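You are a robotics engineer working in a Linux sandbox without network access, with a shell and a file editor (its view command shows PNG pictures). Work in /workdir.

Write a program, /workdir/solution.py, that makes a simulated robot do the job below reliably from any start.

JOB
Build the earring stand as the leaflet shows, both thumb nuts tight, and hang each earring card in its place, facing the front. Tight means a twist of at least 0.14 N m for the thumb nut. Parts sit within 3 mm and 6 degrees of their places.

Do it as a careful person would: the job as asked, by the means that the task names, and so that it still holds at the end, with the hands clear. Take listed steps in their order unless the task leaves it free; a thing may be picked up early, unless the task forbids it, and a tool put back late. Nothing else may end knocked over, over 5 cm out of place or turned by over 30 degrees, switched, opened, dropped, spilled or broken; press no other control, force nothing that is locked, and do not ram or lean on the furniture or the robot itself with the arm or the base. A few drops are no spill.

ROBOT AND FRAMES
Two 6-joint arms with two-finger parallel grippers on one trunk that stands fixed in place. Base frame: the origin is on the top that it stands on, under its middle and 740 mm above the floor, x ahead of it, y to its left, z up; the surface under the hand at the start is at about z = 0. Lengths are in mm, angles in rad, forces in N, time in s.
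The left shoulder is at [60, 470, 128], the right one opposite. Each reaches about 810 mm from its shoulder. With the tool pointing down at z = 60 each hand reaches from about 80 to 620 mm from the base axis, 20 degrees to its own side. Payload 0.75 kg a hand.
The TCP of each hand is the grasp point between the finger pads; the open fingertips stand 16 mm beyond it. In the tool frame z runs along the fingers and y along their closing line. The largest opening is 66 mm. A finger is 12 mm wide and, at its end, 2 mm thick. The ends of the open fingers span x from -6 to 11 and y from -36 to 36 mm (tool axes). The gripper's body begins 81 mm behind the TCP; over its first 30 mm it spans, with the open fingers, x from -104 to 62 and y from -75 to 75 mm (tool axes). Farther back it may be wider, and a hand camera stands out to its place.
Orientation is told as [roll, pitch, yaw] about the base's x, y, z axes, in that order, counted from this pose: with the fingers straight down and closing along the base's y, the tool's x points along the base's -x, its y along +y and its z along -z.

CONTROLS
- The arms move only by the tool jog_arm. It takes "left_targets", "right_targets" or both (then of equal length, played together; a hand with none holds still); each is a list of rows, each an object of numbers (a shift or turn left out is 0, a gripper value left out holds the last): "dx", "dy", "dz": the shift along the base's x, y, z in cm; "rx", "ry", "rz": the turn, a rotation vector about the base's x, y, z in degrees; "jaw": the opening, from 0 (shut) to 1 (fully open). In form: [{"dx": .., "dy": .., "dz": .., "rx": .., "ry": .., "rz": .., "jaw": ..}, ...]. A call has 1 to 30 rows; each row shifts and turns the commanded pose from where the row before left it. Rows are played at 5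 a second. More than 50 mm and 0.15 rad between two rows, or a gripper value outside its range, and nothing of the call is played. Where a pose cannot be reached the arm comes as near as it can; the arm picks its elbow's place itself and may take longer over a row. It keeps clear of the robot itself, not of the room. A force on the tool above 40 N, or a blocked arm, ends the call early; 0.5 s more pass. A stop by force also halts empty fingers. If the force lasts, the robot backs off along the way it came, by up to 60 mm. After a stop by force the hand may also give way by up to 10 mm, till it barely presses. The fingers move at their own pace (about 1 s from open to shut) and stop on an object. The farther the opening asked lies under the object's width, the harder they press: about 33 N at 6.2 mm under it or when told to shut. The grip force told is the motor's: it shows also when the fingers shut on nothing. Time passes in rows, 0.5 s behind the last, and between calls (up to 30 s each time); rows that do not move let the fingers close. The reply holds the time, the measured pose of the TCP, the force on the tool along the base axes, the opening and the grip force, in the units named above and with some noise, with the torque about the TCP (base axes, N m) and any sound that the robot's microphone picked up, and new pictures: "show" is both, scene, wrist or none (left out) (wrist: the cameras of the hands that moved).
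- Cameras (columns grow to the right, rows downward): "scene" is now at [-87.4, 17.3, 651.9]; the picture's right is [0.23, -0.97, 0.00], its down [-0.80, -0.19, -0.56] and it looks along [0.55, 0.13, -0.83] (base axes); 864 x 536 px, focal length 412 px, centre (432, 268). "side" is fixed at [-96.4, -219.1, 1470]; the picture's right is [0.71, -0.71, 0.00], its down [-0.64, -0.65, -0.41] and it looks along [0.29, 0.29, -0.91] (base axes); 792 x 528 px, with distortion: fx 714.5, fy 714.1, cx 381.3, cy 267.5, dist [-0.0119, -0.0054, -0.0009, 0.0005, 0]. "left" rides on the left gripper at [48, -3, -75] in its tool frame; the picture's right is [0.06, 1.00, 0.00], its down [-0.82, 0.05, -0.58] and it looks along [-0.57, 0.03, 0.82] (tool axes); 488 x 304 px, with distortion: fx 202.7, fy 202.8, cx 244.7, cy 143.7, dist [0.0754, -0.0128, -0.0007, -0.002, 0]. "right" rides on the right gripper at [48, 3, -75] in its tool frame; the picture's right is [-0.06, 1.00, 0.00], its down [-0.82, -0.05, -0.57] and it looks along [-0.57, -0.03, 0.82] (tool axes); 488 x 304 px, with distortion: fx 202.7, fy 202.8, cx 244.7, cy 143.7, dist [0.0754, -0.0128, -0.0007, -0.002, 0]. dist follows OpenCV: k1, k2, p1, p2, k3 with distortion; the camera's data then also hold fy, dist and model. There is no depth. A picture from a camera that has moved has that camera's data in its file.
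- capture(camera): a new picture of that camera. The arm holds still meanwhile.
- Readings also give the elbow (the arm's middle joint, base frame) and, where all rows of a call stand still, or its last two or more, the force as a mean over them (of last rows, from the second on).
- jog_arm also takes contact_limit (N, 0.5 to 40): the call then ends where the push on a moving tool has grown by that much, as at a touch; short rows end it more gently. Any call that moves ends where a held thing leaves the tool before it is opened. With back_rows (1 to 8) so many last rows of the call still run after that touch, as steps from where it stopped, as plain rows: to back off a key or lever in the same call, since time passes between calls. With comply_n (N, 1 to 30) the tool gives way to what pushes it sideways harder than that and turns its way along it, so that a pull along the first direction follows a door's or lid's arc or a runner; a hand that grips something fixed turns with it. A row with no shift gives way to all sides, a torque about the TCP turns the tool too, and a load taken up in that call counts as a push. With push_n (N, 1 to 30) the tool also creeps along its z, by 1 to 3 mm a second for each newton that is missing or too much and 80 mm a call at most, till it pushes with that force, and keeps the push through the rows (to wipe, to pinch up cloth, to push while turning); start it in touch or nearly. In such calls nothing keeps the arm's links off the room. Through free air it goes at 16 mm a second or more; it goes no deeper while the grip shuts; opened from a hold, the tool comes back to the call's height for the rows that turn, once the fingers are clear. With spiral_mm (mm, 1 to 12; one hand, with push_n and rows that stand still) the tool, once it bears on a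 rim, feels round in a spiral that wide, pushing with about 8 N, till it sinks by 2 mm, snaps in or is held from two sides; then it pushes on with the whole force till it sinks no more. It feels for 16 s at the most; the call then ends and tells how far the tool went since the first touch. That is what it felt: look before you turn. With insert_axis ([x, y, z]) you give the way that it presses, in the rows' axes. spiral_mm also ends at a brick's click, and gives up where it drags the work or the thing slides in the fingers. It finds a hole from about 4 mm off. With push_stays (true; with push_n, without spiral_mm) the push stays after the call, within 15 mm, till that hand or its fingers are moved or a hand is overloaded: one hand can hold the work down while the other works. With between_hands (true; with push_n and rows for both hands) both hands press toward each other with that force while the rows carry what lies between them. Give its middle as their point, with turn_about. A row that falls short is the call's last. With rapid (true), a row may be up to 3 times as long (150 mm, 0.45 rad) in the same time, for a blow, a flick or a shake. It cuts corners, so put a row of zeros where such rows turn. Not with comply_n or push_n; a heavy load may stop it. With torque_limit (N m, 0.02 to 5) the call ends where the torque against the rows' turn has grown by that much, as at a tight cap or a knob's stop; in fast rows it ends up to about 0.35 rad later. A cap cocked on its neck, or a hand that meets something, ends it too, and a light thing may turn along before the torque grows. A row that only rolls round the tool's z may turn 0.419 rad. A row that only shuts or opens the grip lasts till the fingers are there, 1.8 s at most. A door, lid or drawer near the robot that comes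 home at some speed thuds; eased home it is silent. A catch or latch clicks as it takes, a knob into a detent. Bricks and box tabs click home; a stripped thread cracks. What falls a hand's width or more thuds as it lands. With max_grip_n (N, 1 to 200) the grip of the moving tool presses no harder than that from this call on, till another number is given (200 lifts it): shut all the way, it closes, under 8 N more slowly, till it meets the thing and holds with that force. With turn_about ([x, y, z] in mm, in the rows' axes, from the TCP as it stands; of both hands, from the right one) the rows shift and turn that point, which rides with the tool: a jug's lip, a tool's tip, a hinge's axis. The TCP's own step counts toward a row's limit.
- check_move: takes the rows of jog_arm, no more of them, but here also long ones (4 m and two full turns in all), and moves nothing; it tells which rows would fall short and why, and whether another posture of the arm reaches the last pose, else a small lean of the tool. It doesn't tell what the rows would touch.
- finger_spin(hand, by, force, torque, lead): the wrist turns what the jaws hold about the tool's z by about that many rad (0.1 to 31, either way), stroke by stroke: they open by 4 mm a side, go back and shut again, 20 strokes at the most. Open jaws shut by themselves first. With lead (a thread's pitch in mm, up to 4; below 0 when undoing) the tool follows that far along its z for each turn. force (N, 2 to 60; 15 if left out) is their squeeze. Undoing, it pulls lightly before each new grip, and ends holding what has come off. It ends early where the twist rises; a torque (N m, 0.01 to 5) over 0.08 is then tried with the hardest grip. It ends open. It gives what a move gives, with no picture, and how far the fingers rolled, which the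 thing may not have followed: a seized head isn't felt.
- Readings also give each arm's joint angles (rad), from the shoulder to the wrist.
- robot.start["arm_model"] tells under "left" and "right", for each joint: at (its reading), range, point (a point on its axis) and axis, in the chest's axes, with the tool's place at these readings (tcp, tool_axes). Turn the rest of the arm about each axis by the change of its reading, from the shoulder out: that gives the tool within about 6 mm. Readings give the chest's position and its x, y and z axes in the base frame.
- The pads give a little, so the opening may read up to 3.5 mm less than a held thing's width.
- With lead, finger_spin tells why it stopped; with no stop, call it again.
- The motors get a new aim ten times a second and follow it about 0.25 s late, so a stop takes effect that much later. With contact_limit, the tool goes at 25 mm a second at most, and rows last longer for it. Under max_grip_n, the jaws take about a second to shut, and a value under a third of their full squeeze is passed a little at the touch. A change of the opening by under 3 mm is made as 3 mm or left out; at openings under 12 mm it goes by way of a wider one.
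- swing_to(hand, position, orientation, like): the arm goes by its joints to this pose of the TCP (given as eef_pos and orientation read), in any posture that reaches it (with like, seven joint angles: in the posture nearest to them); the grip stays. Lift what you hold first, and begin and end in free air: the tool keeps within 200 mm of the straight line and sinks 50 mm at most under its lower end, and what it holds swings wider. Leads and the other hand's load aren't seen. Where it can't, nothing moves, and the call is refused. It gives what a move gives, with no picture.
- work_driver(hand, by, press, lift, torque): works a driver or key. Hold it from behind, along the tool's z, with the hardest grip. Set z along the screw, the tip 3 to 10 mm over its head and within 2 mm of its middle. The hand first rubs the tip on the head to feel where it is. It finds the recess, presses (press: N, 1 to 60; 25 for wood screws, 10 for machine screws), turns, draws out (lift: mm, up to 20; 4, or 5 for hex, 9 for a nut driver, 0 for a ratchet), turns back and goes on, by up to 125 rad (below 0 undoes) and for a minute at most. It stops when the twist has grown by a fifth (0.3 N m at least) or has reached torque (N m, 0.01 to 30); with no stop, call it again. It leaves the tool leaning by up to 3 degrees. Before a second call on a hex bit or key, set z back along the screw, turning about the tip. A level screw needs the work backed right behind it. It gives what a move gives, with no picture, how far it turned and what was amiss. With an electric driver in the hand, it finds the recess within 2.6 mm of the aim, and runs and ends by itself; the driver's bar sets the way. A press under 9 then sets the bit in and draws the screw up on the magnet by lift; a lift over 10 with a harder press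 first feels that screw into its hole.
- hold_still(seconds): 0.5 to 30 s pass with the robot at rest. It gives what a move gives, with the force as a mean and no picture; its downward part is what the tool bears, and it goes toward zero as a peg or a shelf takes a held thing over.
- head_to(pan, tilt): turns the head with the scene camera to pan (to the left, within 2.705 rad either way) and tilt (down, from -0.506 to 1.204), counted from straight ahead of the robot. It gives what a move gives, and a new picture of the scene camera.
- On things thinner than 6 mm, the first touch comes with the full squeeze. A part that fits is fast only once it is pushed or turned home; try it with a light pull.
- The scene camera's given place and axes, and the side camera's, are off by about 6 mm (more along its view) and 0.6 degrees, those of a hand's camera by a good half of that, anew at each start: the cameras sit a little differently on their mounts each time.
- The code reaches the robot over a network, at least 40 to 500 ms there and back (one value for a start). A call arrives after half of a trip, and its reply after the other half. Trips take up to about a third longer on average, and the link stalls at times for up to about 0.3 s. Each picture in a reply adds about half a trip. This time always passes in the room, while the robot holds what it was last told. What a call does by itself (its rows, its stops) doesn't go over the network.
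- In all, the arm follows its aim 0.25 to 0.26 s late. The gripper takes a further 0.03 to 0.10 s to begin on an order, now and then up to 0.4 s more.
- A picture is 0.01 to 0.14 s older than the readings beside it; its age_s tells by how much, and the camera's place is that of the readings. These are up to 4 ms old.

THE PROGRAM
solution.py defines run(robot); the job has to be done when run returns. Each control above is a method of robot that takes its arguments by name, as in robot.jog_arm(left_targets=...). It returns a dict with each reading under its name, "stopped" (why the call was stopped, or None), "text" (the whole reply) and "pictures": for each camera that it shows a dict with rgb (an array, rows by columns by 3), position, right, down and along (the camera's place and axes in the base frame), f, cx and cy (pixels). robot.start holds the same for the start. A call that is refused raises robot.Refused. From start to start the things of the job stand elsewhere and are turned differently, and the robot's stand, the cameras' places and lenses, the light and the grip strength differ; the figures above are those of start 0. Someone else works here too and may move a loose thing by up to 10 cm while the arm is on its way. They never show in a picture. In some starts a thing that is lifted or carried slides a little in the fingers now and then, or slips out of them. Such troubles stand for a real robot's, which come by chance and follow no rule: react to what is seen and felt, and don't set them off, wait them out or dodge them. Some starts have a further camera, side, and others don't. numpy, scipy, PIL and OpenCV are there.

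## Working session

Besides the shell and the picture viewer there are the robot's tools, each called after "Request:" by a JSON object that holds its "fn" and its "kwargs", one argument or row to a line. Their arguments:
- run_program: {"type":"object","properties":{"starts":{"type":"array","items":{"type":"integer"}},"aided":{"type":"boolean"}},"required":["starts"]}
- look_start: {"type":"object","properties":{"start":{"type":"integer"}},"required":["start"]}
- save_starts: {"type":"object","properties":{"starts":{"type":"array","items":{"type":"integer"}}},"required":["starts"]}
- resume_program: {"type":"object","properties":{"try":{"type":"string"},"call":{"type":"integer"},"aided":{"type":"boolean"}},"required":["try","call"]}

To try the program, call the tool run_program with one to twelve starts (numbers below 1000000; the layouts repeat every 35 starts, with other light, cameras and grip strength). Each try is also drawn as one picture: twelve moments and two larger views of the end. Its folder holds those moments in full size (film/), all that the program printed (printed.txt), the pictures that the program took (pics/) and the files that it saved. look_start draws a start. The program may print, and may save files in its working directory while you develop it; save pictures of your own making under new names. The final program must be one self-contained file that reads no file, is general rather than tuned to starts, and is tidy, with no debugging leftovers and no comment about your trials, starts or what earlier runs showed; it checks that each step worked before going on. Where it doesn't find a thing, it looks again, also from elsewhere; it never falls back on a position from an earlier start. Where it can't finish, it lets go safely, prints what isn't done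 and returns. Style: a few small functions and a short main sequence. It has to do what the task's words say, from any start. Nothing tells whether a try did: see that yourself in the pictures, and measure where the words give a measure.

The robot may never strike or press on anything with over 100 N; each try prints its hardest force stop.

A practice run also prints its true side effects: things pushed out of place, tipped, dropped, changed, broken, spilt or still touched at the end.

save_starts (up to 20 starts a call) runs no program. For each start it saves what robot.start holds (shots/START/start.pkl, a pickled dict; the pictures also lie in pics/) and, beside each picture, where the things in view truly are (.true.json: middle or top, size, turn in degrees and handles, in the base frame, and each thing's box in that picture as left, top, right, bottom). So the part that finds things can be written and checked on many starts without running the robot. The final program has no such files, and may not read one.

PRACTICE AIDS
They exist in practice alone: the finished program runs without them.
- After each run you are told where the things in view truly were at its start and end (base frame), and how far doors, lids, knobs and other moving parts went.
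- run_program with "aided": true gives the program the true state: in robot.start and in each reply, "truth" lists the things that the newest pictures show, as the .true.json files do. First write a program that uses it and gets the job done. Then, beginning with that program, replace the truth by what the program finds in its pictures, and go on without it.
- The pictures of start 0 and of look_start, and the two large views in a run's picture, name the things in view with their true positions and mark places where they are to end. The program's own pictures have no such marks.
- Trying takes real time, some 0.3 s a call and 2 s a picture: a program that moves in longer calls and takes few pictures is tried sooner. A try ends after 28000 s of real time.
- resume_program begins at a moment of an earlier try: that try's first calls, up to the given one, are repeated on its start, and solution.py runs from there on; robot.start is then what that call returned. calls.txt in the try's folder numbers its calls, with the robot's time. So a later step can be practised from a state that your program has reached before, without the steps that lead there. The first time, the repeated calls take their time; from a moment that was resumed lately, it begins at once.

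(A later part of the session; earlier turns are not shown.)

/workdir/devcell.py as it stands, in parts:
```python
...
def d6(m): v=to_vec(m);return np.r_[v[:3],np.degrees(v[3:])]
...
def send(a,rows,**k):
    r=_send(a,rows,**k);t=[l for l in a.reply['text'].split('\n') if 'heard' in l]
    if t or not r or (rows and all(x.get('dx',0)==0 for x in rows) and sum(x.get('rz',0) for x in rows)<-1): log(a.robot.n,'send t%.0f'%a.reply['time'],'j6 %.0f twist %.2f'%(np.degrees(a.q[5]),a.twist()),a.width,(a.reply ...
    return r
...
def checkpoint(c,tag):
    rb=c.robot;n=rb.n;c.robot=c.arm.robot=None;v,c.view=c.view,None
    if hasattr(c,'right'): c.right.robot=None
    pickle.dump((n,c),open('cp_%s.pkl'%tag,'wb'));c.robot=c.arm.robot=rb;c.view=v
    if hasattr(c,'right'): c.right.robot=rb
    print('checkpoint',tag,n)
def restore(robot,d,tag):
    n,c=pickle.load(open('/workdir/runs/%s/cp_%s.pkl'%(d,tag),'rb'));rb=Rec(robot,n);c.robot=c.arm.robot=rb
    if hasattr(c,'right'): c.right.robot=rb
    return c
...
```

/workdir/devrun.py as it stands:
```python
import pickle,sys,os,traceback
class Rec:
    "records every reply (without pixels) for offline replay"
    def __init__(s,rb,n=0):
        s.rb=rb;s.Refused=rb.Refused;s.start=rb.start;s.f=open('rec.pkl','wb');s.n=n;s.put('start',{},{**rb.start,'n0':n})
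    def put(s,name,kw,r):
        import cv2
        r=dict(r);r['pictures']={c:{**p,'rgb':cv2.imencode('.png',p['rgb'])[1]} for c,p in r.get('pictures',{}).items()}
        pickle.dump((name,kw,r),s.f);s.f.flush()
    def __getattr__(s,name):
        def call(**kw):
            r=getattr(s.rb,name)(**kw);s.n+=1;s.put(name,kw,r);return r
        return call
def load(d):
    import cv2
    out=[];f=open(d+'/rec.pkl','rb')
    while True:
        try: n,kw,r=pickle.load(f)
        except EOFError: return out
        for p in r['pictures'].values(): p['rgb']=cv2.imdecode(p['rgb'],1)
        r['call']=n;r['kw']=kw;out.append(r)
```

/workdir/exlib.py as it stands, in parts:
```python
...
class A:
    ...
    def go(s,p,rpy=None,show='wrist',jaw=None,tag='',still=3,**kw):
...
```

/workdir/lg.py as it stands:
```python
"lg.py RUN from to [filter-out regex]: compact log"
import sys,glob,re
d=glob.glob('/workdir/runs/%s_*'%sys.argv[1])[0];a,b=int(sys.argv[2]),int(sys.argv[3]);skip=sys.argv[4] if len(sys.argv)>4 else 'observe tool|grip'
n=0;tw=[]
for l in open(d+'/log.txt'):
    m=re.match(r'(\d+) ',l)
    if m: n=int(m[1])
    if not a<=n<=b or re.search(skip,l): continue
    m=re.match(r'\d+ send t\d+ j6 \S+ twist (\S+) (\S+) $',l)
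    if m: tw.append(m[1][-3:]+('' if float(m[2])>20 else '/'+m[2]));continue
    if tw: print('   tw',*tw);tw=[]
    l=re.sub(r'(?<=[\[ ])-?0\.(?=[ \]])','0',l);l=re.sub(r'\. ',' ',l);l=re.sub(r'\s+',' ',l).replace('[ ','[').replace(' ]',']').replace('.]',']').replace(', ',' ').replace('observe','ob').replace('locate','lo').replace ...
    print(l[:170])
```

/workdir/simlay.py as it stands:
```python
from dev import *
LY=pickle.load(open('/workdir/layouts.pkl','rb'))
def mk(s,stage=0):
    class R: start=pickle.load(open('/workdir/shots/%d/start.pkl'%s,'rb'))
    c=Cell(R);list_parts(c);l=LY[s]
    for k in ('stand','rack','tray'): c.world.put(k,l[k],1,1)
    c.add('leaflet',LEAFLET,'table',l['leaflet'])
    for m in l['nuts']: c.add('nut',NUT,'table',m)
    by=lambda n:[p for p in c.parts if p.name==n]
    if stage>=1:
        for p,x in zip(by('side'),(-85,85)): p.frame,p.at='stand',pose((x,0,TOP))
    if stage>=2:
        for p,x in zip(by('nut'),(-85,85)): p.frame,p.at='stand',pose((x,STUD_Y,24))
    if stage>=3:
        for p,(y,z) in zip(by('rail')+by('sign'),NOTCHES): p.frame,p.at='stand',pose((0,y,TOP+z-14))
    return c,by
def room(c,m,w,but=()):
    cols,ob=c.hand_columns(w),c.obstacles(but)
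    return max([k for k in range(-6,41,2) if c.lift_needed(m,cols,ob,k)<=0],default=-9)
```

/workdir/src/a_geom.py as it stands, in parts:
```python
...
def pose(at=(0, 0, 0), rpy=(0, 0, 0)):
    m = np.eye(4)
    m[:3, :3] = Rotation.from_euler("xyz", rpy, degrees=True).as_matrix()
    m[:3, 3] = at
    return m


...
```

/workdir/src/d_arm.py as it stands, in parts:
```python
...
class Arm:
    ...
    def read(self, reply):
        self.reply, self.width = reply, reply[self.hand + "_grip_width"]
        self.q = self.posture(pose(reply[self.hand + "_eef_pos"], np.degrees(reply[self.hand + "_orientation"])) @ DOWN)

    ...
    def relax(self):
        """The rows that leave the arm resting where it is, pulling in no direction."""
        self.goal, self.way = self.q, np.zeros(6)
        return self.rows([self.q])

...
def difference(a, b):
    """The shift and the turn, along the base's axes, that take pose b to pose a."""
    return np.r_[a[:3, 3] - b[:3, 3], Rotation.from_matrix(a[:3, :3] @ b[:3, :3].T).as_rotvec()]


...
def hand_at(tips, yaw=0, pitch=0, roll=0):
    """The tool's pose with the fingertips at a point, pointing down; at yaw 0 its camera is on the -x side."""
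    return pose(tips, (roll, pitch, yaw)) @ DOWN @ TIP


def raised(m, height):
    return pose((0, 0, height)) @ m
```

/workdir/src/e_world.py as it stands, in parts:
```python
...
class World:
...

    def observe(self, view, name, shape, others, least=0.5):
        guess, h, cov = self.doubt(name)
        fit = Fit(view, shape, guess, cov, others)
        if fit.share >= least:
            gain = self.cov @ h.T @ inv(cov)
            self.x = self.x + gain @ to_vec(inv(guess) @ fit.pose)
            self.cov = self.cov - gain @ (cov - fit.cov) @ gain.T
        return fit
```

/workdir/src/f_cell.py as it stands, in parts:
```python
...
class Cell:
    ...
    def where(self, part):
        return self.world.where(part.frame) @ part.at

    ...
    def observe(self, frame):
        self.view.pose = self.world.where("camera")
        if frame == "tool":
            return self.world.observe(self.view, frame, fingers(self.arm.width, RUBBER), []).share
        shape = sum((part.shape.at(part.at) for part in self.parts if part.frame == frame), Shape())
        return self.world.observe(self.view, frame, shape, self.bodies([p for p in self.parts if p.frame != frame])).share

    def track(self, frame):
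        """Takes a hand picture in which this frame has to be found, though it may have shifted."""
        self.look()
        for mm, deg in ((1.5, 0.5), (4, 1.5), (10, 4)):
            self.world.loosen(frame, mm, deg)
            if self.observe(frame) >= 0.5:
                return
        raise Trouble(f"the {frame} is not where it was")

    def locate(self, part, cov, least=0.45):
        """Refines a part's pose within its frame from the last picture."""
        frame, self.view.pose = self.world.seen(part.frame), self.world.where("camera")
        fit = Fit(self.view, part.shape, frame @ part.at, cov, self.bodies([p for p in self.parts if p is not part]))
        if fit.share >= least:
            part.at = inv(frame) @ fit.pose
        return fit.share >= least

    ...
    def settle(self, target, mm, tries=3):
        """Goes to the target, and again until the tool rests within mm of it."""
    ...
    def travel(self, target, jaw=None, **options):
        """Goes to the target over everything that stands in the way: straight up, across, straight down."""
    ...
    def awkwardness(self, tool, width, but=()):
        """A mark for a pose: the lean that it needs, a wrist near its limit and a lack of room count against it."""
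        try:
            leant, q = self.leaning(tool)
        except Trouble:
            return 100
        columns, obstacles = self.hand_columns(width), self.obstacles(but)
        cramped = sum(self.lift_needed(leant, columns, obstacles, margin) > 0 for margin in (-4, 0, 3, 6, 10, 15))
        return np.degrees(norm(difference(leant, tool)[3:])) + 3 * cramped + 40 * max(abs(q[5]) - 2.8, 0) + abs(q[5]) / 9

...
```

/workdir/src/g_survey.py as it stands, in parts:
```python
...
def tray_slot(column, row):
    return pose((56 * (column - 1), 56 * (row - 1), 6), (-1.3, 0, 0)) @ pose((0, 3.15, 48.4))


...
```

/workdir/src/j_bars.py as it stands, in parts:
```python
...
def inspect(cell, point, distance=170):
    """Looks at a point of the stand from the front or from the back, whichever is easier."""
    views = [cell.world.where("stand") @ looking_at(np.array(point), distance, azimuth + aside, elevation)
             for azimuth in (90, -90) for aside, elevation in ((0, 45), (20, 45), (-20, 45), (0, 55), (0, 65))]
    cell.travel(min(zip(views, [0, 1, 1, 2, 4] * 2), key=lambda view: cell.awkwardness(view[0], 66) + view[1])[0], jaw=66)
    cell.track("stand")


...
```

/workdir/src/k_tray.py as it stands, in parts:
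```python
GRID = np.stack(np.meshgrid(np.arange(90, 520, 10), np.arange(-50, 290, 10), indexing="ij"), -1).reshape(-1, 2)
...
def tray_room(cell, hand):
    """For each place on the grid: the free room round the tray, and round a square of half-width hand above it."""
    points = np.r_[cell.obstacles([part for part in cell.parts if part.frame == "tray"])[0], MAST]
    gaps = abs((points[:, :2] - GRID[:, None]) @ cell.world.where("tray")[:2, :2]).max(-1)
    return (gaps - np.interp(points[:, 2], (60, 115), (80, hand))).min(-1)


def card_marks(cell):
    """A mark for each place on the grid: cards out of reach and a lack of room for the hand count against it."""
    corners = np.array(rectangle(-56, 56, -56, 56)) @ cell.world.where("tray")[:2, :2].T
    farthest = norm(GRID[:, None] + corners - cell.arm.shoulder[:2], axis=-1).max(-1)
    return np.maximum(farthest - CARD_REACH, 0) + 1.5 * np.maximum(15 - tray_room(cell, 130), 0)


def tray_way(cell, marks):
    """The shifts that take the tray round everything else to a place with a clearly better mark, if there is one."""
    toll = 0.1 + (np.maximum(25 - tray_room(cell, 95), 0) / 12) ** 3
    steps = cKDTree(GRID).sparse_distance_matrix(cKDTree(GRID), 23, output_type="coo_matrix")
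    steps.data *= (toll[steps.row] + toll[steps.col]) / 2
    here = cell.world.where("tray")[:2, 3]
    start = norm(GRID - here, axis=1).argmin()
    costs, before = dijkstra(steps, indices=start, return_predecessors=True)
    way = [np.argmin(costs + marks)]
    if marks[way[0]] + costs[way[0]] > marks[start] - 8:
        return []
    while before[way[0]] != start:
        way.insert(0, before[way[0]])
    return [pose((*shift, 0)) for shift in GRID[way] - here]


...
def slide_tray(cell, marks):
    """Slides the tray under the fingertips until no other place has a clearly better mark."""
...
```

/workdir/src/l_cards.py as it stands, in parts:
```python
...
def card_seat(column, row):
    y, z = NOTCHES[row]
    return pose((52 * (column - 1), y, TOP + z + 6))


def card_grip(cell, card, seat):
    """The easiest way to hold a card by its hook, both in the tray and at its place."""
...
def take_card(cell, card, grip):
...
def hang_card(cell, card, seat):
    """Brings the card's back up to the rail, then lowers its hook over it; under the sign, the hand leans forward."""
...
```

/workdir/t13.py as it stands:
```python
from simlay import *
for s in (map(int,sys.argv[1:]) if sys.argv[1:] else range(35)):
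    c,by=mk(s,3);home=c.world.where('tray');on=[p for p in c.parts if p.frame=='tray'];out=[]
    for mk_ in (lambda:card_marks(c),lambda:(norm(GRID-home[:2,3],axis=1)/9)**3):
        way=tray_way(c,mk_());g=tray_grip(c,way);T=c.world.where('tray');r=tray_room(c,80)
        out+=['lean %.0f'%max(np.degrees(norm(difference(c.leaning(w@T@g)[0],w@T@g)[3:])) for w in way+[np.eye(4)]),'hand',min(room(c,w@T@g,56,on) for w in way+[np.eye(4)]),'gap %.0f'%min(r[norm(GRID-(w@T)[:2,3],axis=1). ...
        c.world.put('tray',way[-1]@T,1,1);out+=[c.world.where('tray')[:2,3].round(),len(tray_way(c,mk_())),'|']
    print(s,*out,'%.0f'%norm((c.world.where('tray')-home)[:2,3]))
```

Request:
{"fn": "resume_program", "kwargs": {
  "try": "021_start0",
  "call": 272,
  "aided": true
}}

```text
start 0: the program ran to its end; ended at 710 s after 79 calls; force stops 0; side effects: none; picture: runs/022_start0/film.png
truly, at the start (base frame, mm): earring stand base middle [346.0, 212.0, 18.0], turned -90.0 degrees; stepped side middle [361.0, 518.0, 84.0], turned -87.0 degrees; stepped side middle [363.0, 478.0, 84.0], turned -87.0 degrees; card rail middle [360.0, 364.0, 32.0], turned 3.0 degrees; card rail middle [359.0, 390.0, 32.0], turned 3.0 degrees; card rail middle [358.0, 416.0, 32.0], turned 3.0 degrees; stall sign middle [357.0, 441.0, 45.0], turned 3.0 degrees; earring card middle [436.0, 3.0, 31.0], turned -93.0 degrees; earring card middle [383.0, 62.0, 31.0], turned -93.0 degrees; earring card middle [489.0, -56.0, 31.0], turned -93.0 degrees; earring card middle [378.0, -50.0, 31.0], turned -93.0 degrees; earring card middle [439.0, 59.0, 31.0], turned -93.0 degrees; earring card middle [492.0, 0.0, 31.0], turned -93.0 degrees; earring card middle [433.0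, -53.0, 31.0], turned -93.0 degrees; earring card middle [380.0, 6.0, 31.0], turned -93.0 degrees; earring card middle [495.0, 56.0, 31.0], turned -93.0 degrees
truly, at the end (base frame, mm): earring stand base middle [340.0, 221.0, 18.0], turned -93.0 degrees; stepped side middle [346.0, 306.0, 84.0], turned -93.0 degrees; stepped side middle [337.0, 136.0, 84.0], turned -92.0 degrees; card rail middle [315.0, 223.0, 74.0], turned -93.0 degrees; card rail middle [354.0, 221.0, 102.0], turned -93.0 degrees; card rail middle [391.0, 219.0, 130.0], turned -93.0 degrees; stall sign middle [418.0, 218.0, 171.0], turned -93.0 degrees; earring card middle [206.0, 2.0, 31.0], turned -85.0 degrees; earring card middle [142.0, 53.0, 31.0], turned -85.0 degrees; earring card middle [266.0, -50.0, 31.0], turned -85.0 degrees; earring card middle [155.0, -59.0, 31.0], turned -85.0 degrees; earring card middle [199.0, 57.0, 31.0], turned -85.0 degrees; earring card middle [262.0, 6.0, 31.0], turned -85.0 degrees; earring card middle [210.0, -54.0, 31.0], turned -85.0 degrees; earring card middle [147.0, -3.0, 31.0], turned -85.0 degrees; earring card middle [257.0, 62.0, 31.0], turned -85.0 degrees
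checkpoint bars 341
the tray is not where it was
```

```bash
cd /workdir && python lg.py 022 272 291 'observe tool|observe rack' ; grep -n '^True\|^False' runs/022_start0/log.txt;  python lg.py 022 341 358 'observe tool|observe rack'; python ov.py 022 290 341 343 350 c=2 s=2; grep -n capture runs/022_start0/calls.txt | tail -12
```

```text
273 t562 r26 [305 366 73] err [-2 -0.4 0] [-0.2 0.1 -0.1] F [0.3 -0.8 1.4] w 14.4 
274 lo rail rack True 0.85/137 [0.1 -0.4 0 -1.2 0 0] 
275 t564 r2 [308 367 63] err [-0.4 0.9 -0.4] [0 0.4 0.2] F [0.8 -0.1 1.3] w 14.4 
276 t565 r2 [309 366 51] err [0.3 0.2 -0.6] [0 0.3 0.3] F [0.7 0.3 0.8] w 14.4 
277 grip (0,) 2.0 33.0 
278 t567 r3 [308 367 71] err [-0.8 -0.3 0.9] [-0.2 -0.2 0.3] F [0.2 0.0 -1.6] w 2.0 
279 t572 r18 [321 283 116] err [-0.8 -0.8 -1.9] [0.1 0.1 -0.1] F [0.0 0.3 0.6] w 2.0 
280 ob stand 0.70 [1.1 1.9 0.1] [0.1 0.1 -0.2] 
280 lo rail tool True 0.56/114 [0.1 0 -0.1 -1 0.1 0.5] 
281 t573 r1 [321 284 108] err [0.4 0.2 -0.7] [0 0 0.1] F [-0.1 -0.9 1.0] w 2.0 
282 t577 r15 [320 284 94] err [0 -0.1 -0.1] [0 0.3 0.3] F [0.1 0.7 0.2] w 2.0 
283 ob stand 0.65 [0 0.2 0.3] [0.1 0 0] 
283 lo rail tool True 0.64/112 [-0.1 -0.1 0.3 -0.3 0.1 0] 
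284 grip (14,) 13.7 0.1 
285 t582 r9 [319 181 93] err [1.6 -0.7 -0.3] [0 0.2 0.4] F [-2.1 2.5 -0.1] w 13.7 
286 t585 r14 [319 183 92] err [2.3 1.2 -0.8] [0 0.1 0.1] F [2.2 -2.2 -0.2] w 13.7 
287 t587 r4 [318 182 118] err [0.6 0.5 -0.2] [0.2 0 0.1] F [-0.2 0.2 -0.7] w 13.7 
288 t592 r19 [285 245 153] err [0.3 1.1 1.7] [-0.4 0 0.3] F [1.5 -1.9 0.8] w 65.5 
289 ob stand 0.80 [-1.6 1.7 0.7] [0.2 0 0] 
289 lo rail stand True 0.83/152 [0.3 -0.1 0 -0.6 0 0] 
True [0 0] 0.04180071917283777 
290 t595 r11 [305 390 72] err [-0.6 -0.5 -0.2] [0.1 -0.1 0] F [0.1 -0.1 1.4] w 13.7 
291 lo rail rack True 0.82/141 [-0.1 -0.6 0 -2 0 -0.1] 
22:True [0. 0.] 0.04180071917283777
44:True [0. 0.] 0.1779003758491617
66:True [0. 0.] 0.29971852176583125
89:True [0. 0.] 0.24402842828411336
341 ob stand 0.81 [-1 0.5 1.1] [0.1 0.1 0] 
341 lo sign stand True 0.91/143 [0.1 -0.3 0.2 -0.6 0 0] 
True [0 0] 0.24402842828411336 
342 t695 r21 [439 35 85] err [1.1 -1.4 4.7] [-0.4 -0.3 -0.2] F [-3.5 4.0 -0.3] w 56.2 
343 ob tray 0.70 [-1.3 -2 0.1] [0.5 0 -0.1] 
344 t698 r5 [443 33 37] err [2.1 -1.5 -7.4] [0.2 0.1 -0.1] F [2.3 -2.3 -0.3] w 56.2 
345 t699 r2 [441 35 39] err [0.1 0.4 -5.6] [0.5 0.5 -0.1] F [1.4 -1.5 -0.4] w 56.2 
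346 t700 r1 [442 35 40] err [0.4 0.3 -5] [0.5 0.3 -0.1] F [1.8 -1.4 -0.6] w 56.2 
347 t701 r2 [441 35 41] err [0.1 0.9 8] [-0.2 -0.4 -0.1] F [-3.6 3.4 0.0] w 56.2 
348 t707 r24 [202 37 36] err [11.6 0.9 4.3] [-0.4 -0.5 1.1] F [4.5 -1.8 2.3] w 55.4 
350 t710 r5 [204 38 79] err [0.5 1 -2.1] [0.4 0.1 0.1] F [0.0 -0.2 -1.5] w 56.2 
351 ob tray 0.47 [0 0 0] [0 0 0] 
351 ob tray 0.46 [0 0 0] [0 0 0] 
351 ob tray 0.46 [0 0 0] [0 0 0] 
300:300 610.3 s capture
306:306 624.1 s capture
308:308 627.2 s capture
314:314 637.3 s capture
317:317 642.6 s capture
323:323 656.1 s capture
325:325 659.3 s capture
331:331 669.0 s capture
335:335 675.3 s capture
341:341 689.0 s capture
343:343 695.3 s capture
351:351 709.7 s capture
```

```bash
cd /workdir && python ov.py 022 289 341 343 351 c=2 s=2
```

```text
(no output)
```

View /workdir/v/a.png

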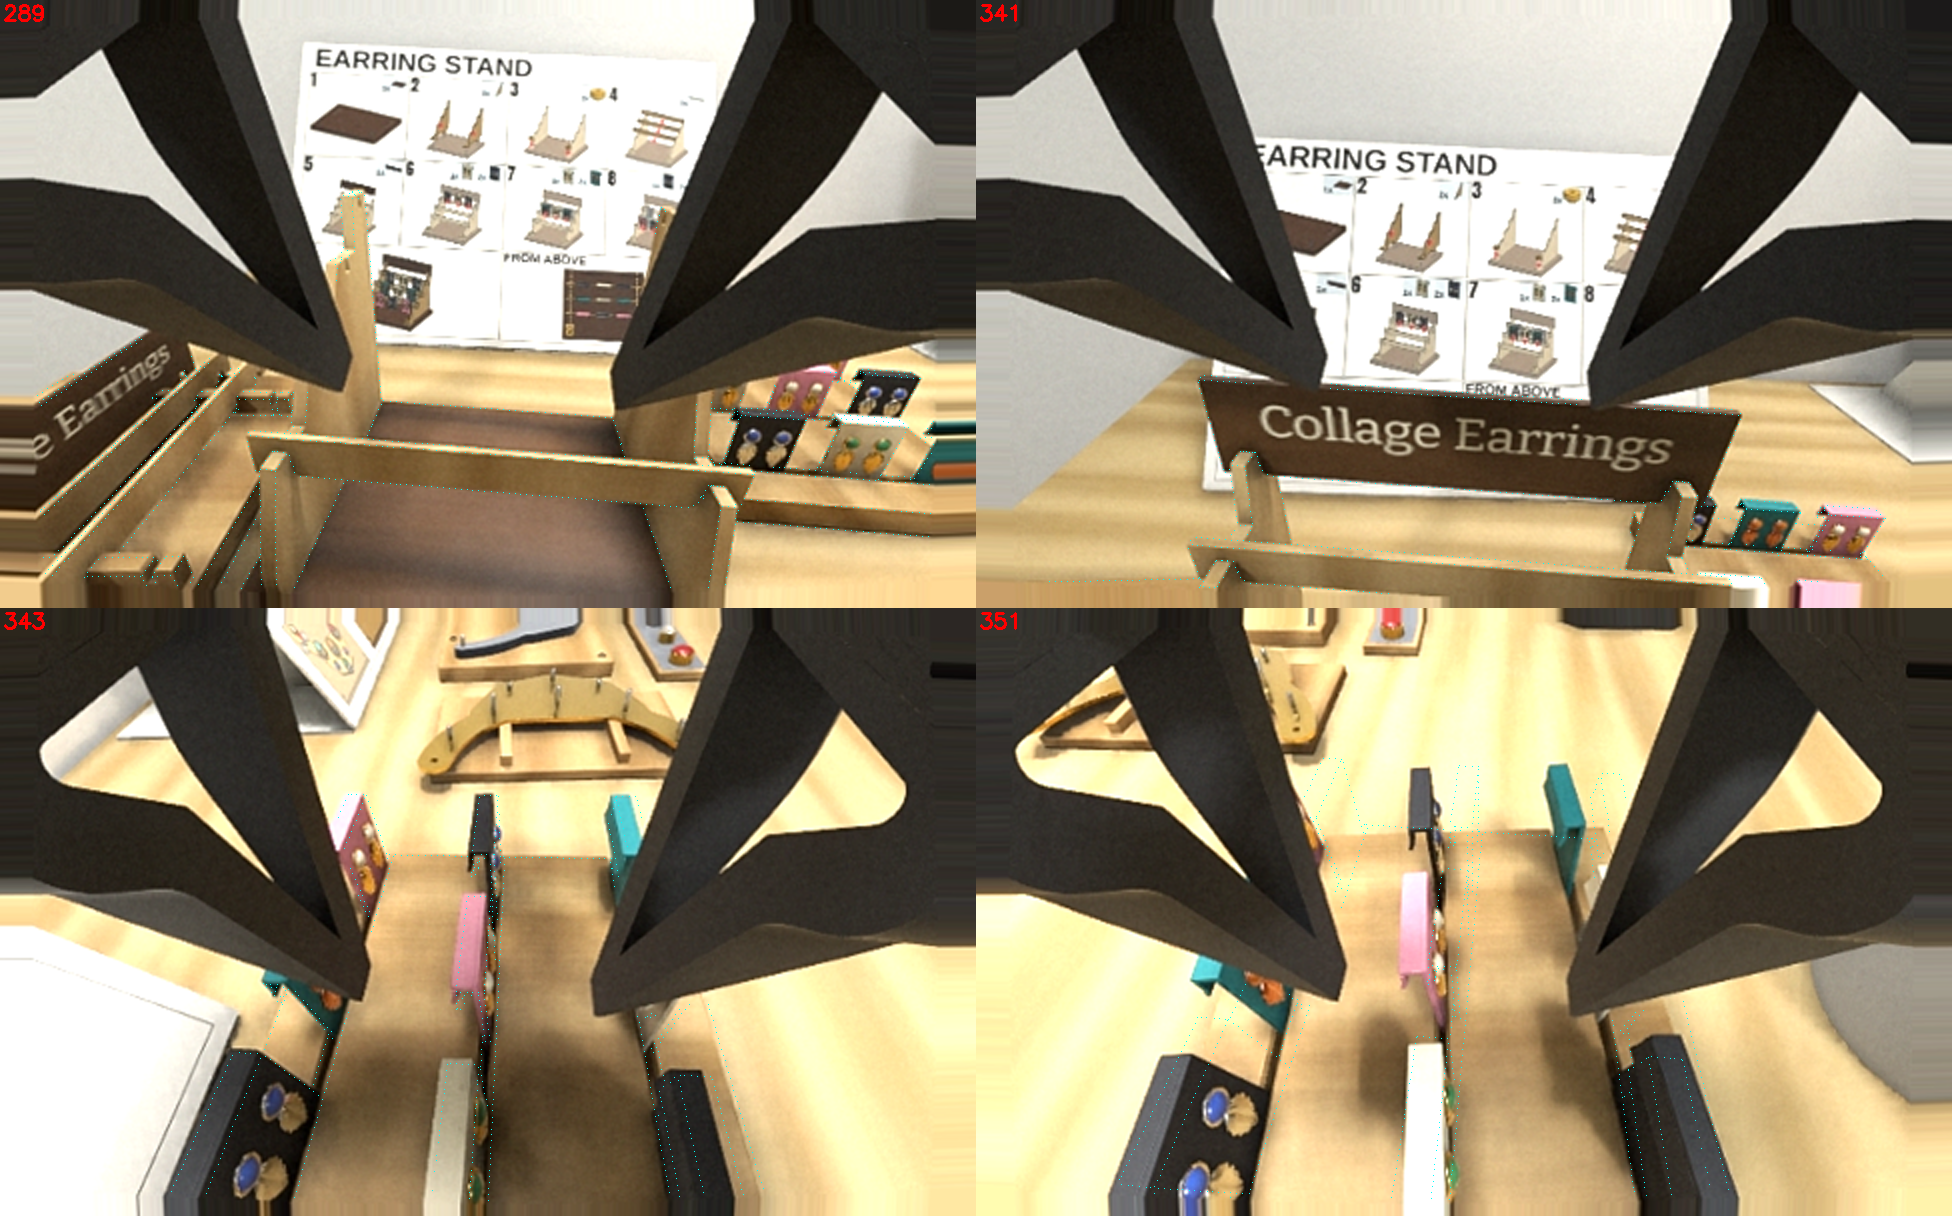

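```bash
cd /workdir && python - <<'E'
def sub(f,a,b):
    s=open('src/'+f).read();assert a in s,(f,a);open('src/'+f,'w').write(s.replace(a,b))
sub('k_tray.py','(np.maximum(25 - tray_room(cell, 95), 0) / 12) ** 3','(np.maximum(25 - tray_room(cell, 95), 0) / 19) ** 3')
sub('g_survey.py','(-1.3, 0, 0)','(-4, 0, 0)')
sub('f_cell.py','''        return np.degrees(norm(difference(leant, tool)[3:])) + 3 * cramped + 40 * max(abs(q[5]) - 2.8, 0) + abs(q[5]) / 9''',
'''        strained = 12 * max(0.65 - q[2], 0) + 40 * max(abs(q[5]) - 2.8, 0) + abs(q[5]) / 9
        return np.degrees(norm(difference(leant, tool)[3:])) + 3 * cramped + strained''')
sub('f_cell.py','if self.observe(frame) >= 0.5:','if self.observe(frame) >= 0.45:')
sub('e_world.py','least=0.5','least=0.45')
E
cat > sub.py <<'E'
def sub(f,a,b):
    f='/workdir/src/'+f;s=open(f).read();assert s.count(a)==1,(f,a,s.count(a));open(f,'w').write(s.replace(a,b))
E
python t13.py 2 10 11 13 14 19 21 23 26 28 29 31 33 34
cat > solution.py <<'E'
import sys; sys.path.insert(0,'/workdir')
from devcell import *
dev.print=log;dev.d6=d6
def run(robot):
    c=restore(robot,'022_start0','bars');W=c.world;arm=c.arm
    by=lambda n:[p for p in c.parts if p.name==n]
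    for k,p in enumerate([p for p in c.parts if p.name in CARDS]): p.at=tray_slot(k%3,k//3)
    try:
        home=W.where('tray')
        slide_tray(c,lambda:card_marks(c))
        checkpoint(c,'tray')
        for row in (2,1,0):
            for col,colour in enumerate(CARD_ROWS[row]):
                card=[p for p in by(colour) if p.frame=='tray'][0];seat=card_seat(col,row);g=card_grip(c,card,seat)
                take_card(c,card,g);hang_card(c,card,seat)
        checkpoint(c,'cards')
        slide_tray(c,lambda:(norm(GRID-home[:2,3],axis=1)/9)**3)
        inspect(c,(0,14,100),200)
    except Trouble as e: print(e)
E
```

```text
2 lean 0 hand 28 gap 7 [460. 180.] 0 | lean 0 hand 28 gap 17 [440.  30.] 0 | 10
10 lean 0 hand 16 gap 7 [170. -50.] 0 | lean 0 hand 10 gap 7 [400. -40.] 0 | 8
11 lean 3 hand 20 gap 28 [170. -20.] 0 | lean 0 hand 28 gap 29 [410. -30.] 0 | 11
13 lean 0 hand 40 gap 20 [410. 130.] 0 | lean 0 hand 40 gap 22 [410.  60.] 0 | 3
14 lean 0 hand 40 gap 36 [170. -20.] 0 | lean 0 hand 40 gap 44 [410. -20.] 0 | 8
19 lean 0 hand 24 gap 26 [170. -40.] 0 | lean 0 hand 28 gap 18 [410. -30.] 0 | 6
21 lean 0 hand 24 gap 3 [170. -40.] 0 | lean 0 hand 40 gap 13 [390. -10.] 0 | 20
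23 lean 0 hand 38 gap 37 [180. -30.] 0 | lean 0 hand 40 gap 31 [380. -20.] 0 | 3
26 lean 0 hand 22 gap 18 [190. -10.] 0 | lean 0 hand 24 gap 18 [390. -50.] 0 | 12
28 lean 0 hand 36 gap 18 [170. -50.] 0 | lean 0 hand 40 gap 18 [400. -30.] 0 | 9
29 lean 0 hand 40 gap 30 [170. -50.] 0 | lean 0 hand 40 gap 40 [380. -50.] 0 | 7
31 lean 0 hand 40 gap 17 [240.  10.] 0 | lean 0 hand 20 gap 17 [410. -40.] 0 | 7
33 lean 0 hand 12 gap 17 [210.   0.] 0 | lean 0 hand 30 gap 24 [420. -50.] 0 | 9
34 lean 0 hand 40 gap 22 [400. 120.] 0 | lean 0 hand 40 gap 24 [430.  20.] 0 | 9
```

Request:
{"fn": "resume_program", "kwargs": {
  "try": "022_start0",
  "call": 341,
  "aided": true
}}

```text
start 0: the program ran to its end; ended at 937 s after 163 calls; force stops 0; side effects: none; picture: runs/023_start0/film.png
truly, at the start (base frame, mm): earring stand base middle [346.0, 212.0, 18.0], turned -90.0 degrees; stepped side middle [361.0, 518.0, 84.0], turned -87.0 degrees; stepped side middle [363.0, 478.0, 84.0], turned -87.0 degrees; card rail middle [360.0, 364.0, 32.0], turned 3.0 degrees; card rail middle [359.0, 390.0, 32.0], turned 3.0 degrees; card rail middle [358.0, 416.0, 32.0], turned 3.0 degrees; stall sign middle [357.0, 441.0, 45.0], turned 3.0 degrees; earring card middle [436.0, 3.0, 31.0], turned -93.0 degrees; earring card middle [383.0, 62.0, 31.0], turned -93.0 degrees; earring card middle [489.0, -56.0, 31.0], turned -93.0 degrees; earring card middle [378.0, -50.0, 31.0], turned -93.0 degrees; earring card middle [439.0, 59.0, 31.0], turned -93.0 degrees; earring card middle [492.0, 0.0, 31.0], turned -93.0 degrees; earring card middle [433.0, -53.0, 31.0], turned -93.0 degrees; earring card middle [380.0, 6.0, 31.0], turned -93.0 degrees; earring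 card middle [495.0, 56.0, 31.0], turned -93.0 degrees
truly, at the end (base frame, mm): earring stand base middle [340.0, 221.0, 18.0], turned -93.0 degrees; stepped side middle [346.0, 306.0, 84.0], turned -93.0 degrees; stepped side middle [337.0, 136.0, 84.0], turned -92.0 degrees; card rail middle [316.0, 223.0, 74.0], turned -93.0 degrees; card rail middle [353.0, 221.0, 102.0], turned -93.0 degrees; card rail middle [392.0, 219.0, 130.0], turned -93.0 degrees; stall sign middle [418.0, 218.0, 171.0], turned -93.0 degrees; earring card middle [318.0, 273.0, 61.0], turned -93.0 degrees; earring card middle [394.0, 270.0, 117.0], turned -93.0 degrees; earring card middle [313.0, 169.0, 61.0], turned -93.0 degrees; earring card middle [356.0, 272.0, 89.0], turned -93.0 degrees; earring card middle [353.0, 221.0, 89.0], turned -93.0 degrees; earring card middle [351.0, 169.0, 89.0], turned -93.0 degrees; earring card middle [390.0, 167.0, 117.0], turned -93.0 degrees; earring card middle [392.0, 217.0, 117.0], turned -93.0 degrees; earring card middle [316.0, 222.0, 61.0], turned -93.0 degrees
checkpoint tray 358
checkpoint cards 496
the tray is not where it was
```

View /workdir/runs/023_start0/film.png

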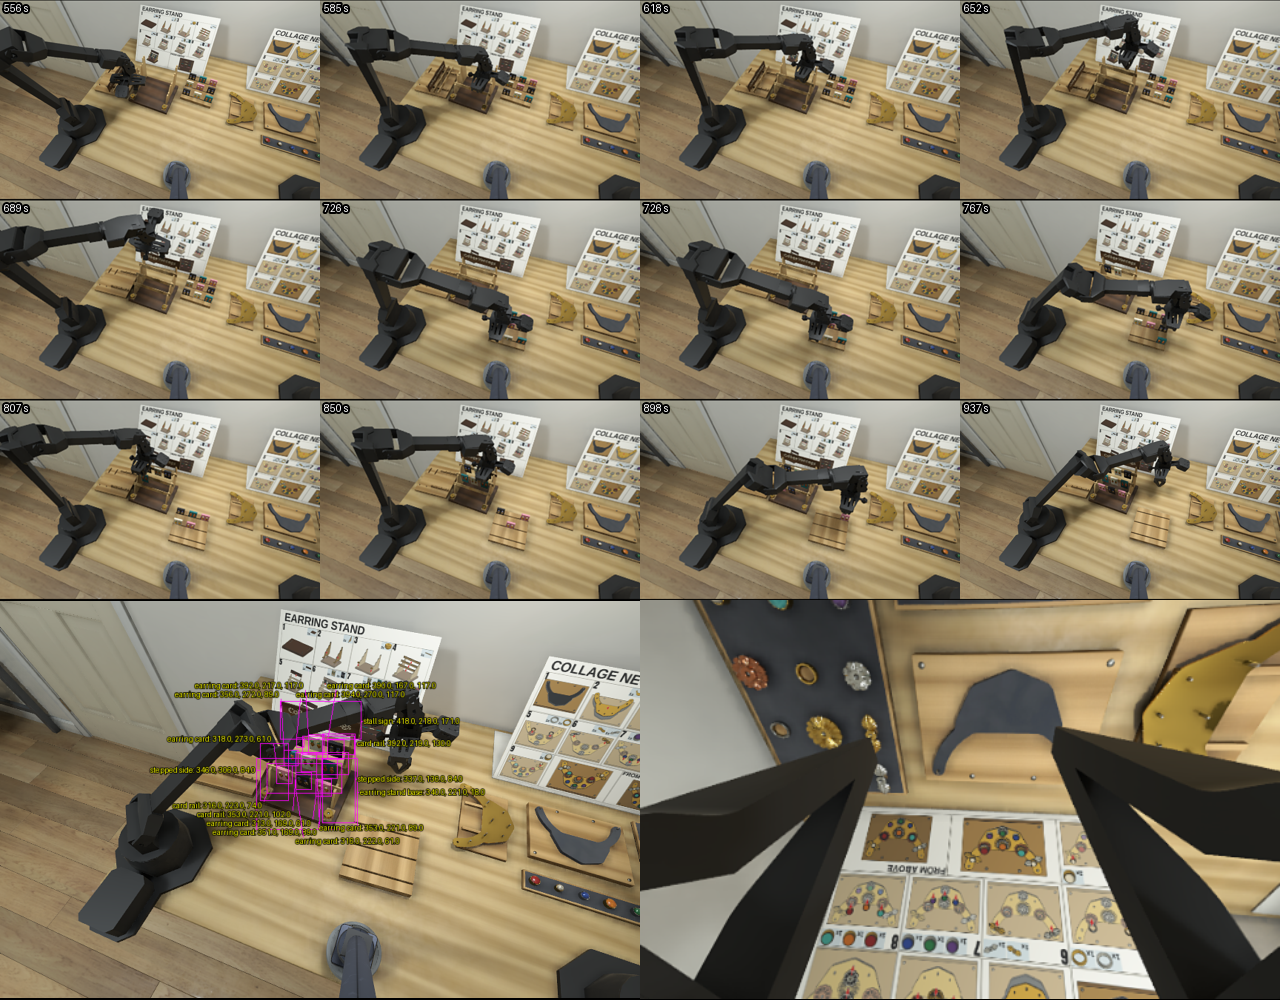

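```bash
cd /workdir
python lg.py 023 341 390 'observe tool|observe rack'; grep -A1 'locate.*stand\|^\[' runs/023_start0/log.txt | grep 'locate.*stand\|^\[' | cut -c1-100 | tail -16;  python lg.py 023 496 520 'observe tool|observe rack'
```

```text
342 t695 r21 [437 12 91] err [0.1 -1.2 11.3] [-0.6 -0.8 -0.2] F [0.0 -0.4 1.0] w 56.2 
343 ob tray 0.61 [-0.9 1.9 0.9] [-0.9 0 -0.4] 
344 t698 r6 [439 10 48] err [3.4 -2.3 4.7] [-0.7 -0.3 -0.1] F [-1.2 1.9 0.6] w 56.2 
345 t699 r1 [437 11 43] err [0.9 -1.2 0] [-0.1 -0.4 -0.1] F [3.7 -3.5 0.1] w 56.2 
346 t700 r2 [437 11 36] err [0.6 -1.3 5] [-0.4 -0.4 -0.1] F [1.4 -2.5 3.2] w 56.2 
347 t706 r23 [210 11 36] err [18.9 1 6.4] [-1 -0.7 1.5] F [6.5 -3.2 4.4] w 55.4 
349 t708 r5 [213 8 78] err [0.6 -0.9 -3.2] [0.2 0.1 0] F [-1.1 0.6 -1.5] w 56.2 
350 ob tray 0.68 [2 -7.7 -0.4] [0.1 0.1 -5] 
351 t711 r5 [219 13 80] err [0.5 0.9 -0.3] [0 -0.1 -0.2] F [-0.7 1.3 0.8] w 56.2 
352 ob tray 0.73 [-0.6 0 -0.5] [0 0 -0.1] 
353 t713 r5 [219 11 45] err [0.2 -0.4 0.4] [-0.2 -0.2 0.1] F [0.1 -0.1 1.5] w 56.2 
354 t715 r2 [219 10 36] err [0.2 -1.2 3.9] [-0.5 -0.3 0.1] F [-0.3 1.4 6.6] w 56.2 
355 t716 r5 [210 6 36] err [15.3 2.4 4.1] [-0.5 -0.6 1] F [3.4 5.1 3.1] w 55.4 
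357 t720 r6 [212 7 78] err [0.6 0.7 -2.9] [0.1 0 0.1] F [0.3 -0.2 -1.8] w 56.2 
358 ob tray 0.72 [3.3 -5.9 0] [-0.1 0.1 -0.3] 
359 t722 r6 [167 64 91] err [1.5 -0.2 -0.9] [0.2 -0.1 -0.1] F [0.7 -2.3 -1.4] w 26.1 
360 ob tray 0.67 [-0.2 -0.8 -0.7] [-0.1 -0.2 -0.1] 
360 lo black tray True 0.60/50 [-0.4 0 0.2 -0.2 0 -0.1] 
361 t724 r2 [167 65 81] err [1 0.3 1.8] [-0.2 0.2 0.1] F [0.0 -0.8 0.3] w 26.1 
362 t725 r1 [167 65 79] err [1 0.2 0.1] [0 0.2 0.1] F [0.2 -0.4 0.4] w 26.1 
363 t726 r2 [167 65 71] err [1 -0.4 1.3] [-0.2 0 0.1] F [0.0 0.4 0.8] w 26.1 
364 t727 r1 [166 65 70] err [0.3 -0.6 0.4] [0 -0.3 0.1] F [0.5 -0.2 1.2] w 26.1 
365 grip (0,) 7.0 32.7 
366 t730 r5 [166 64 87] err [0.3 -0.4 -1.3] [0.2 0 0] F [0.2 -0.5 -1.6] w 7.0 
367 t734 r14 [385 277 178] err [-0.3 -0.3 1.7] [-0.2 -0.5 0.3] F [0.3 -0.5 1.5] w 7.0 
368 ob stand 0.72 [0.1 -0.3 -0.6] [-0.1 0.1 0] 
368 lo black tool True 0.51/41 [-0.2 -0.1 -0.4 -2 -0.5 0.2] 
369 t736 r2 [391 276 171] err [1.1 -0.7 1.8] [-0.3 -0.2 -0.1] F [0.6 0.2 0.6] w 7.0 
370 t737 r1 [390 276 168] err [-0.2 0 -0.9] [-0.2 0.1 -0.1] F [0.4 -0.5 0.6] w 7.0 
371 t739 r6 [393 275 155] err [0.1 -0.9 0.2] [-0.2 -0.1 0] F [0.3 0.8 0.3] w 7.0 
[1 -0.7 1.2 6.1 -0.2 0] 
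372 grip (13,) 12.9 0.1 
373 t741 r3 [390 275 177] err [0 -0.5 0.3] [-0.3 0.1 0.1] F [0.8 -0.1 -0.6] w 12.9 
374 ob stand 0.72 [-0.1 -0.3 0.7] [0.2 0 0] 
374 lo black stand True 0.78/55 [0.7 0 -0.2 2.6 0.1 -0.3] 
375 t745 r14 [167 8 93] err [-1.2 -1 1.3] [-0.4 -0.4 0] F [-0.1 3.9 -0.5] w 26.1 
376 ob tray 0.72 [0.3 -0.4 -0.8] [-0.1 0.2 0.2] 
376 lo cream tray True 0.82/54 [-0.1 -6.6 0.4 8.5 0 0] 
377 t747 r2 [163 9 80] err [0.6 -0.1 0.2] [-0.1 0.1 0.1] F [0.9 -3.6 -0.8] w 26.1 
378 t748 r2 [163 9 72] err [0.7 0 1.4] [-0.4 -0.1 0.1] F [0.4 -0.2 1.0] w 26.1 
379 grip (0,) 7.0 33.1 
380 t751 r5 [163 9 87] err [0 0.2 -2.2] [0.3 -0.1 0] F [0.4 -0.6 -1.2] w 7.0 
381 t755 r14 [384 227 178] err [0 0.9 1.6] [-0.2 -0.2 0.2] F [0.4 -0.5 1.1] w 7.0 
382 ob stand 0.70 [0.3 0.4 -0.2] [0.1 0 -0.1] 
382 lo cream tool True 0.52/40 [-0.5 -0.3 -0.2 -0.2 -0.1 0] 
383 t756 r2 [388 225 170] err [-0.7 -0.9 1] [-0.1 -0.2 0] F [-1.3 1.7 -0.6] w 7.0 
384 t758 r1 [388 225 170] err [-0.4 -0.3 0.9] [0.1 0 0] F [-1.7 0.9 -1.8] w 7.0 
385 t760 r7 [391 223 157] err [-0.7 -1.9 1.6] [-0.2 0 -0.2] F [0.8 -0.1 0.7] w 7.0 
[2 -1.5 2.6 6 -0.2 -0.2] 
386 grip (13,) 12.9 0.2 
387 t763 r4 [390 223 179] err [0.6 -1.5 0.9] [-0.1 0.1 0.1] F [-0.4 0.0 -0.5] w 12.9 
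388 ob stand 0.61 [-2 0.5 0] [-0.2 -0.2 0.3] 
388 lo cream stand True 0.53/51 [0.2 -0.5 0.1 -0.6 0 0.2] 
389 t767 r14 [230 -44 94] err [2 -0.1 1.5] [-0.2 -0.2 0] F [-1.4 3.5 -0.7] w 26.1 
390 ob tray 0.74 [-1.3 -0.1 -0.6] [0 0.1 0] 
390 lo black tray True 0.66/50 [0.1 0.1 0 -0.1 0 -0.1] 
[ 2.  -1.5  2.6  6.  -0.2 -0.2]
388   locate cream stand True 0.53/51 [ 0.2 -0.5  0.1 -0.6 -0.   0.2]
[-0.2 -0.3  3.4  6.4 -0.1  0.2]
404   locate black stand True 0.72/50 [ 0.2  0.1 -0.3  3.  -0.1  0.1]
[ 0.8 -0.  -0.3  0.1 -0.1  0. ]
420   locate teal stand True 0.82/55 [ 0.5 -0.1  0.1  1.9 -0.  -0.2]
[-0.8  0.6  0.6  0.3 -0.1 -0.1]
435   locate cream stand True 0.64/63 [-0.3  0.2 -0.1 -0.3  0.   0.1]
[ 0.4  0.9  1.4  0.1 -0.1  0.1]
451   locate teal stand True 0.79/50 [-0.4  0.5  0.   1.6  0.1 -0.3]
[ 1.1  0.2  1.6  0.2 -0.  -0.1]
467   locate pink stand True 0.77/60 [ 1.1 -0.5 -0.2  0.1 -0.  -0.1]
[ 0.8  0.6  0.6 -0.1  0.1 -0.3]
480   locate black stand True 0.68/48 [ 0.6  0.7  0.1 -1.1 -0.  -0.3]
[ 1.   0.5  2.3  0.  -0.1  0.2]
496   locate pink stand True 0.80/47 [ 1.4 -1.  -0.4 -3.3  0.  -0. ]
496 ob stand 0.53 [-0.1 0.4 -0.1] [-0.1 -0.1 -0.2] 
496 lo pink stand True 0.80/47 [1.4 -1 -0.4 -3.3 0 0] 
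497 t925 r25 [218 11 83] err [-0.1 0.4 2.9] [0 0.1 -0.1] F [-0.6 1.6 -0.8] w 55.8 
498 ob tray 0.73 [1.9 0.2 -0.6] [0.1 -0.2 -0.2] 
499 t927 r5 [217 14 45] err [-0.1 0.8 1.4] [0 -0.3 -0.3] F [0.7 -0.6 0.7] w 55.8 
500 t928 r2 [217 13 35] err [0.2 -0.2 3.9] [-0.1 -0.3 -0.2] F [-0.4 1.2 6.6] w 55.8 
501 t934 r23 [458 18 21] err [-0.8 0.4 -12.1] [1.1 0.9 0] F [1.5 -1.4 -1.2] w 55.8 
503 t937 r7 [461 16 70] err [1 -0.8 -6.4] [0.3 0.2 0.1] F [1.9 -1.8 -0.8] w 55.8 
504 ob tray 0.09 [0 0 0] [0 0 0] 
504 ob tray 0.11 [0 0 0] [0 0 0] 
504 ob tray 0.14 [0 0 0] [0 0 0] 
```

```bash
cd /workdir && cat > solution.py <<'E'
import sys; sys.path.insert(0,'/workdir')
from devcell import *
dev.print=log;dev.d6=d6
def run(robot):
    c=restore(robot,'023_start0','cards');W=c.world;arm=c.arm
    g=hand_at((0,0,18),180,0)
    for press,d in ((4,1),(10,1),(10,-1),(16,1)):
        c.travel(raised(W.where('tray')@g,45),jaw=56);c.track('tray');T=W.where('tray')
        c.settle(raised(T@g,8),2);c.go(raised(T@g,-press),pressing=True);s=W.where()
        for k in (1,2,3): c.go(raised(pose((22*k*d,0,0))@T@g,-press),speed=12,pressing=True)
        arm.send(arm.relax());m=W.where()[:3,3]-s[:3,3];W.put('tray',pose(m/2)@T,20,3)
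        c.go(raised(W.where(),45));c.track('tray');print(press,d,'hand',m.round(),'tray',d6(W.where('tray')@inv(T))[5].round(),(W.where('tray')-T)[:2,3].round())
E
```

```text
(no output)
```

Request:
{"fn": "resume_program", "kwargs": {
  "try": "023_start0",
  "call": 496,
  "aided": true
}}

```text
start 0: the program ran to its end; ended at 971 s after 40 calls; force stops 0; side effects: none; picture: runs/024_start0/film.png
truly, at the start (base frame, mm): earring stand base middle [346.0, 212.0, 18.0], turned -90.0 degrees; stepped side middle [361.0, 518.0, 84.0], turned -87.0 degrees; stepped side middle [363.0, 478.0, 84.0], turned -87.0 degrees; card rail middle [360.0, 364.0, 32.0], turned 3.0 degrees; card rail middle [359.0, 390.0, 32.0], turned 3.0 degrees; card rail middle [358.0, 416.0, 32.0], turned 3.0 degrees; stall sign middle [357.0, 441.0, 45.0], turned 3.0 degrees; earring card middle [436.0, 3.0, 31.0], turned -93.0 degrees; earring card middle [383.0, 62.0, 31.0], turned -93.0 degrees; earring card middle [489.0, -56.0, 31.0], turned -93.0 degrees; earring card middle [378.0, -50.0, 31.0], turned -93.0 degrees; earring card middle [439.0, 59.0, 31.0], turned -93.0 degrees; earring card middle [492.0, 0.0, 31.0], turned -93.0 degrees; earring card middle [433.0, -53.0, 31.0], turned -93.0 degrees; earring card middle [380.0, 6.0, 31.0], turned -93.0 degrees; earring card middle [495.0, 56.0, 31.0], turned -93.0 degrees
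truly, at the end (base frame, mm): earring stand base middle [340.0, 221.0, 18.0], turned -93.0 degrees; stepped side middle [346.0, 306.0, 84.0], turned -93.0 degrees; stepped side middle [337.0, 136.0, 84.0], turned -92.0 degrees; card rail middle [316.0, 223.0, 74.0], turned -93.0 degrees; card rail middle [353.0, 221.0, 102.0], turned -93.0 degrees; card rail middle [392.0, 219.0, 130.0], turned -93.0 degrees; stall sign middle [418.0, 218.0, 171.0], turned -93.0 degrees; earring card middle [318.0, 273.0, 61.0], turned -93.0 degrees; earring card middle [394.0, 270.0, 117.0], turned -93.0 degrees; earring card middle [313.0, 169.0, 61.0], turned -93.0 degrees; earring card middle [356.0, 272.0, 89.0], turned -93.0 degrees; earring card middle [353.0, 221.0, 89.0], turned -93.0 degrees; earring card middle [351.0, 169.0, 89.0], turned -93.0 degrees; earring card middle [390.0, 167.0, 117.0], turned -93.0 degrees; earring card middle [392.0, 217.0, 117.0], turned -93.0 degrees; earring card middle [316.0, 222.0, 61.0], turned -93.0 degrees
4 1 hand [65. -1.  1.] tray 0.0 [ 3. 19.]
10 1 hand [50. -8. -2.] tray -2.0 [ 21. -23.]
10 -1 hand [-49.   1.  -2.] tray 1.0 [-20.  -1.]
16 1 hand [ 36. -14.   2.] tray -0.0 [12. -9.]
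```

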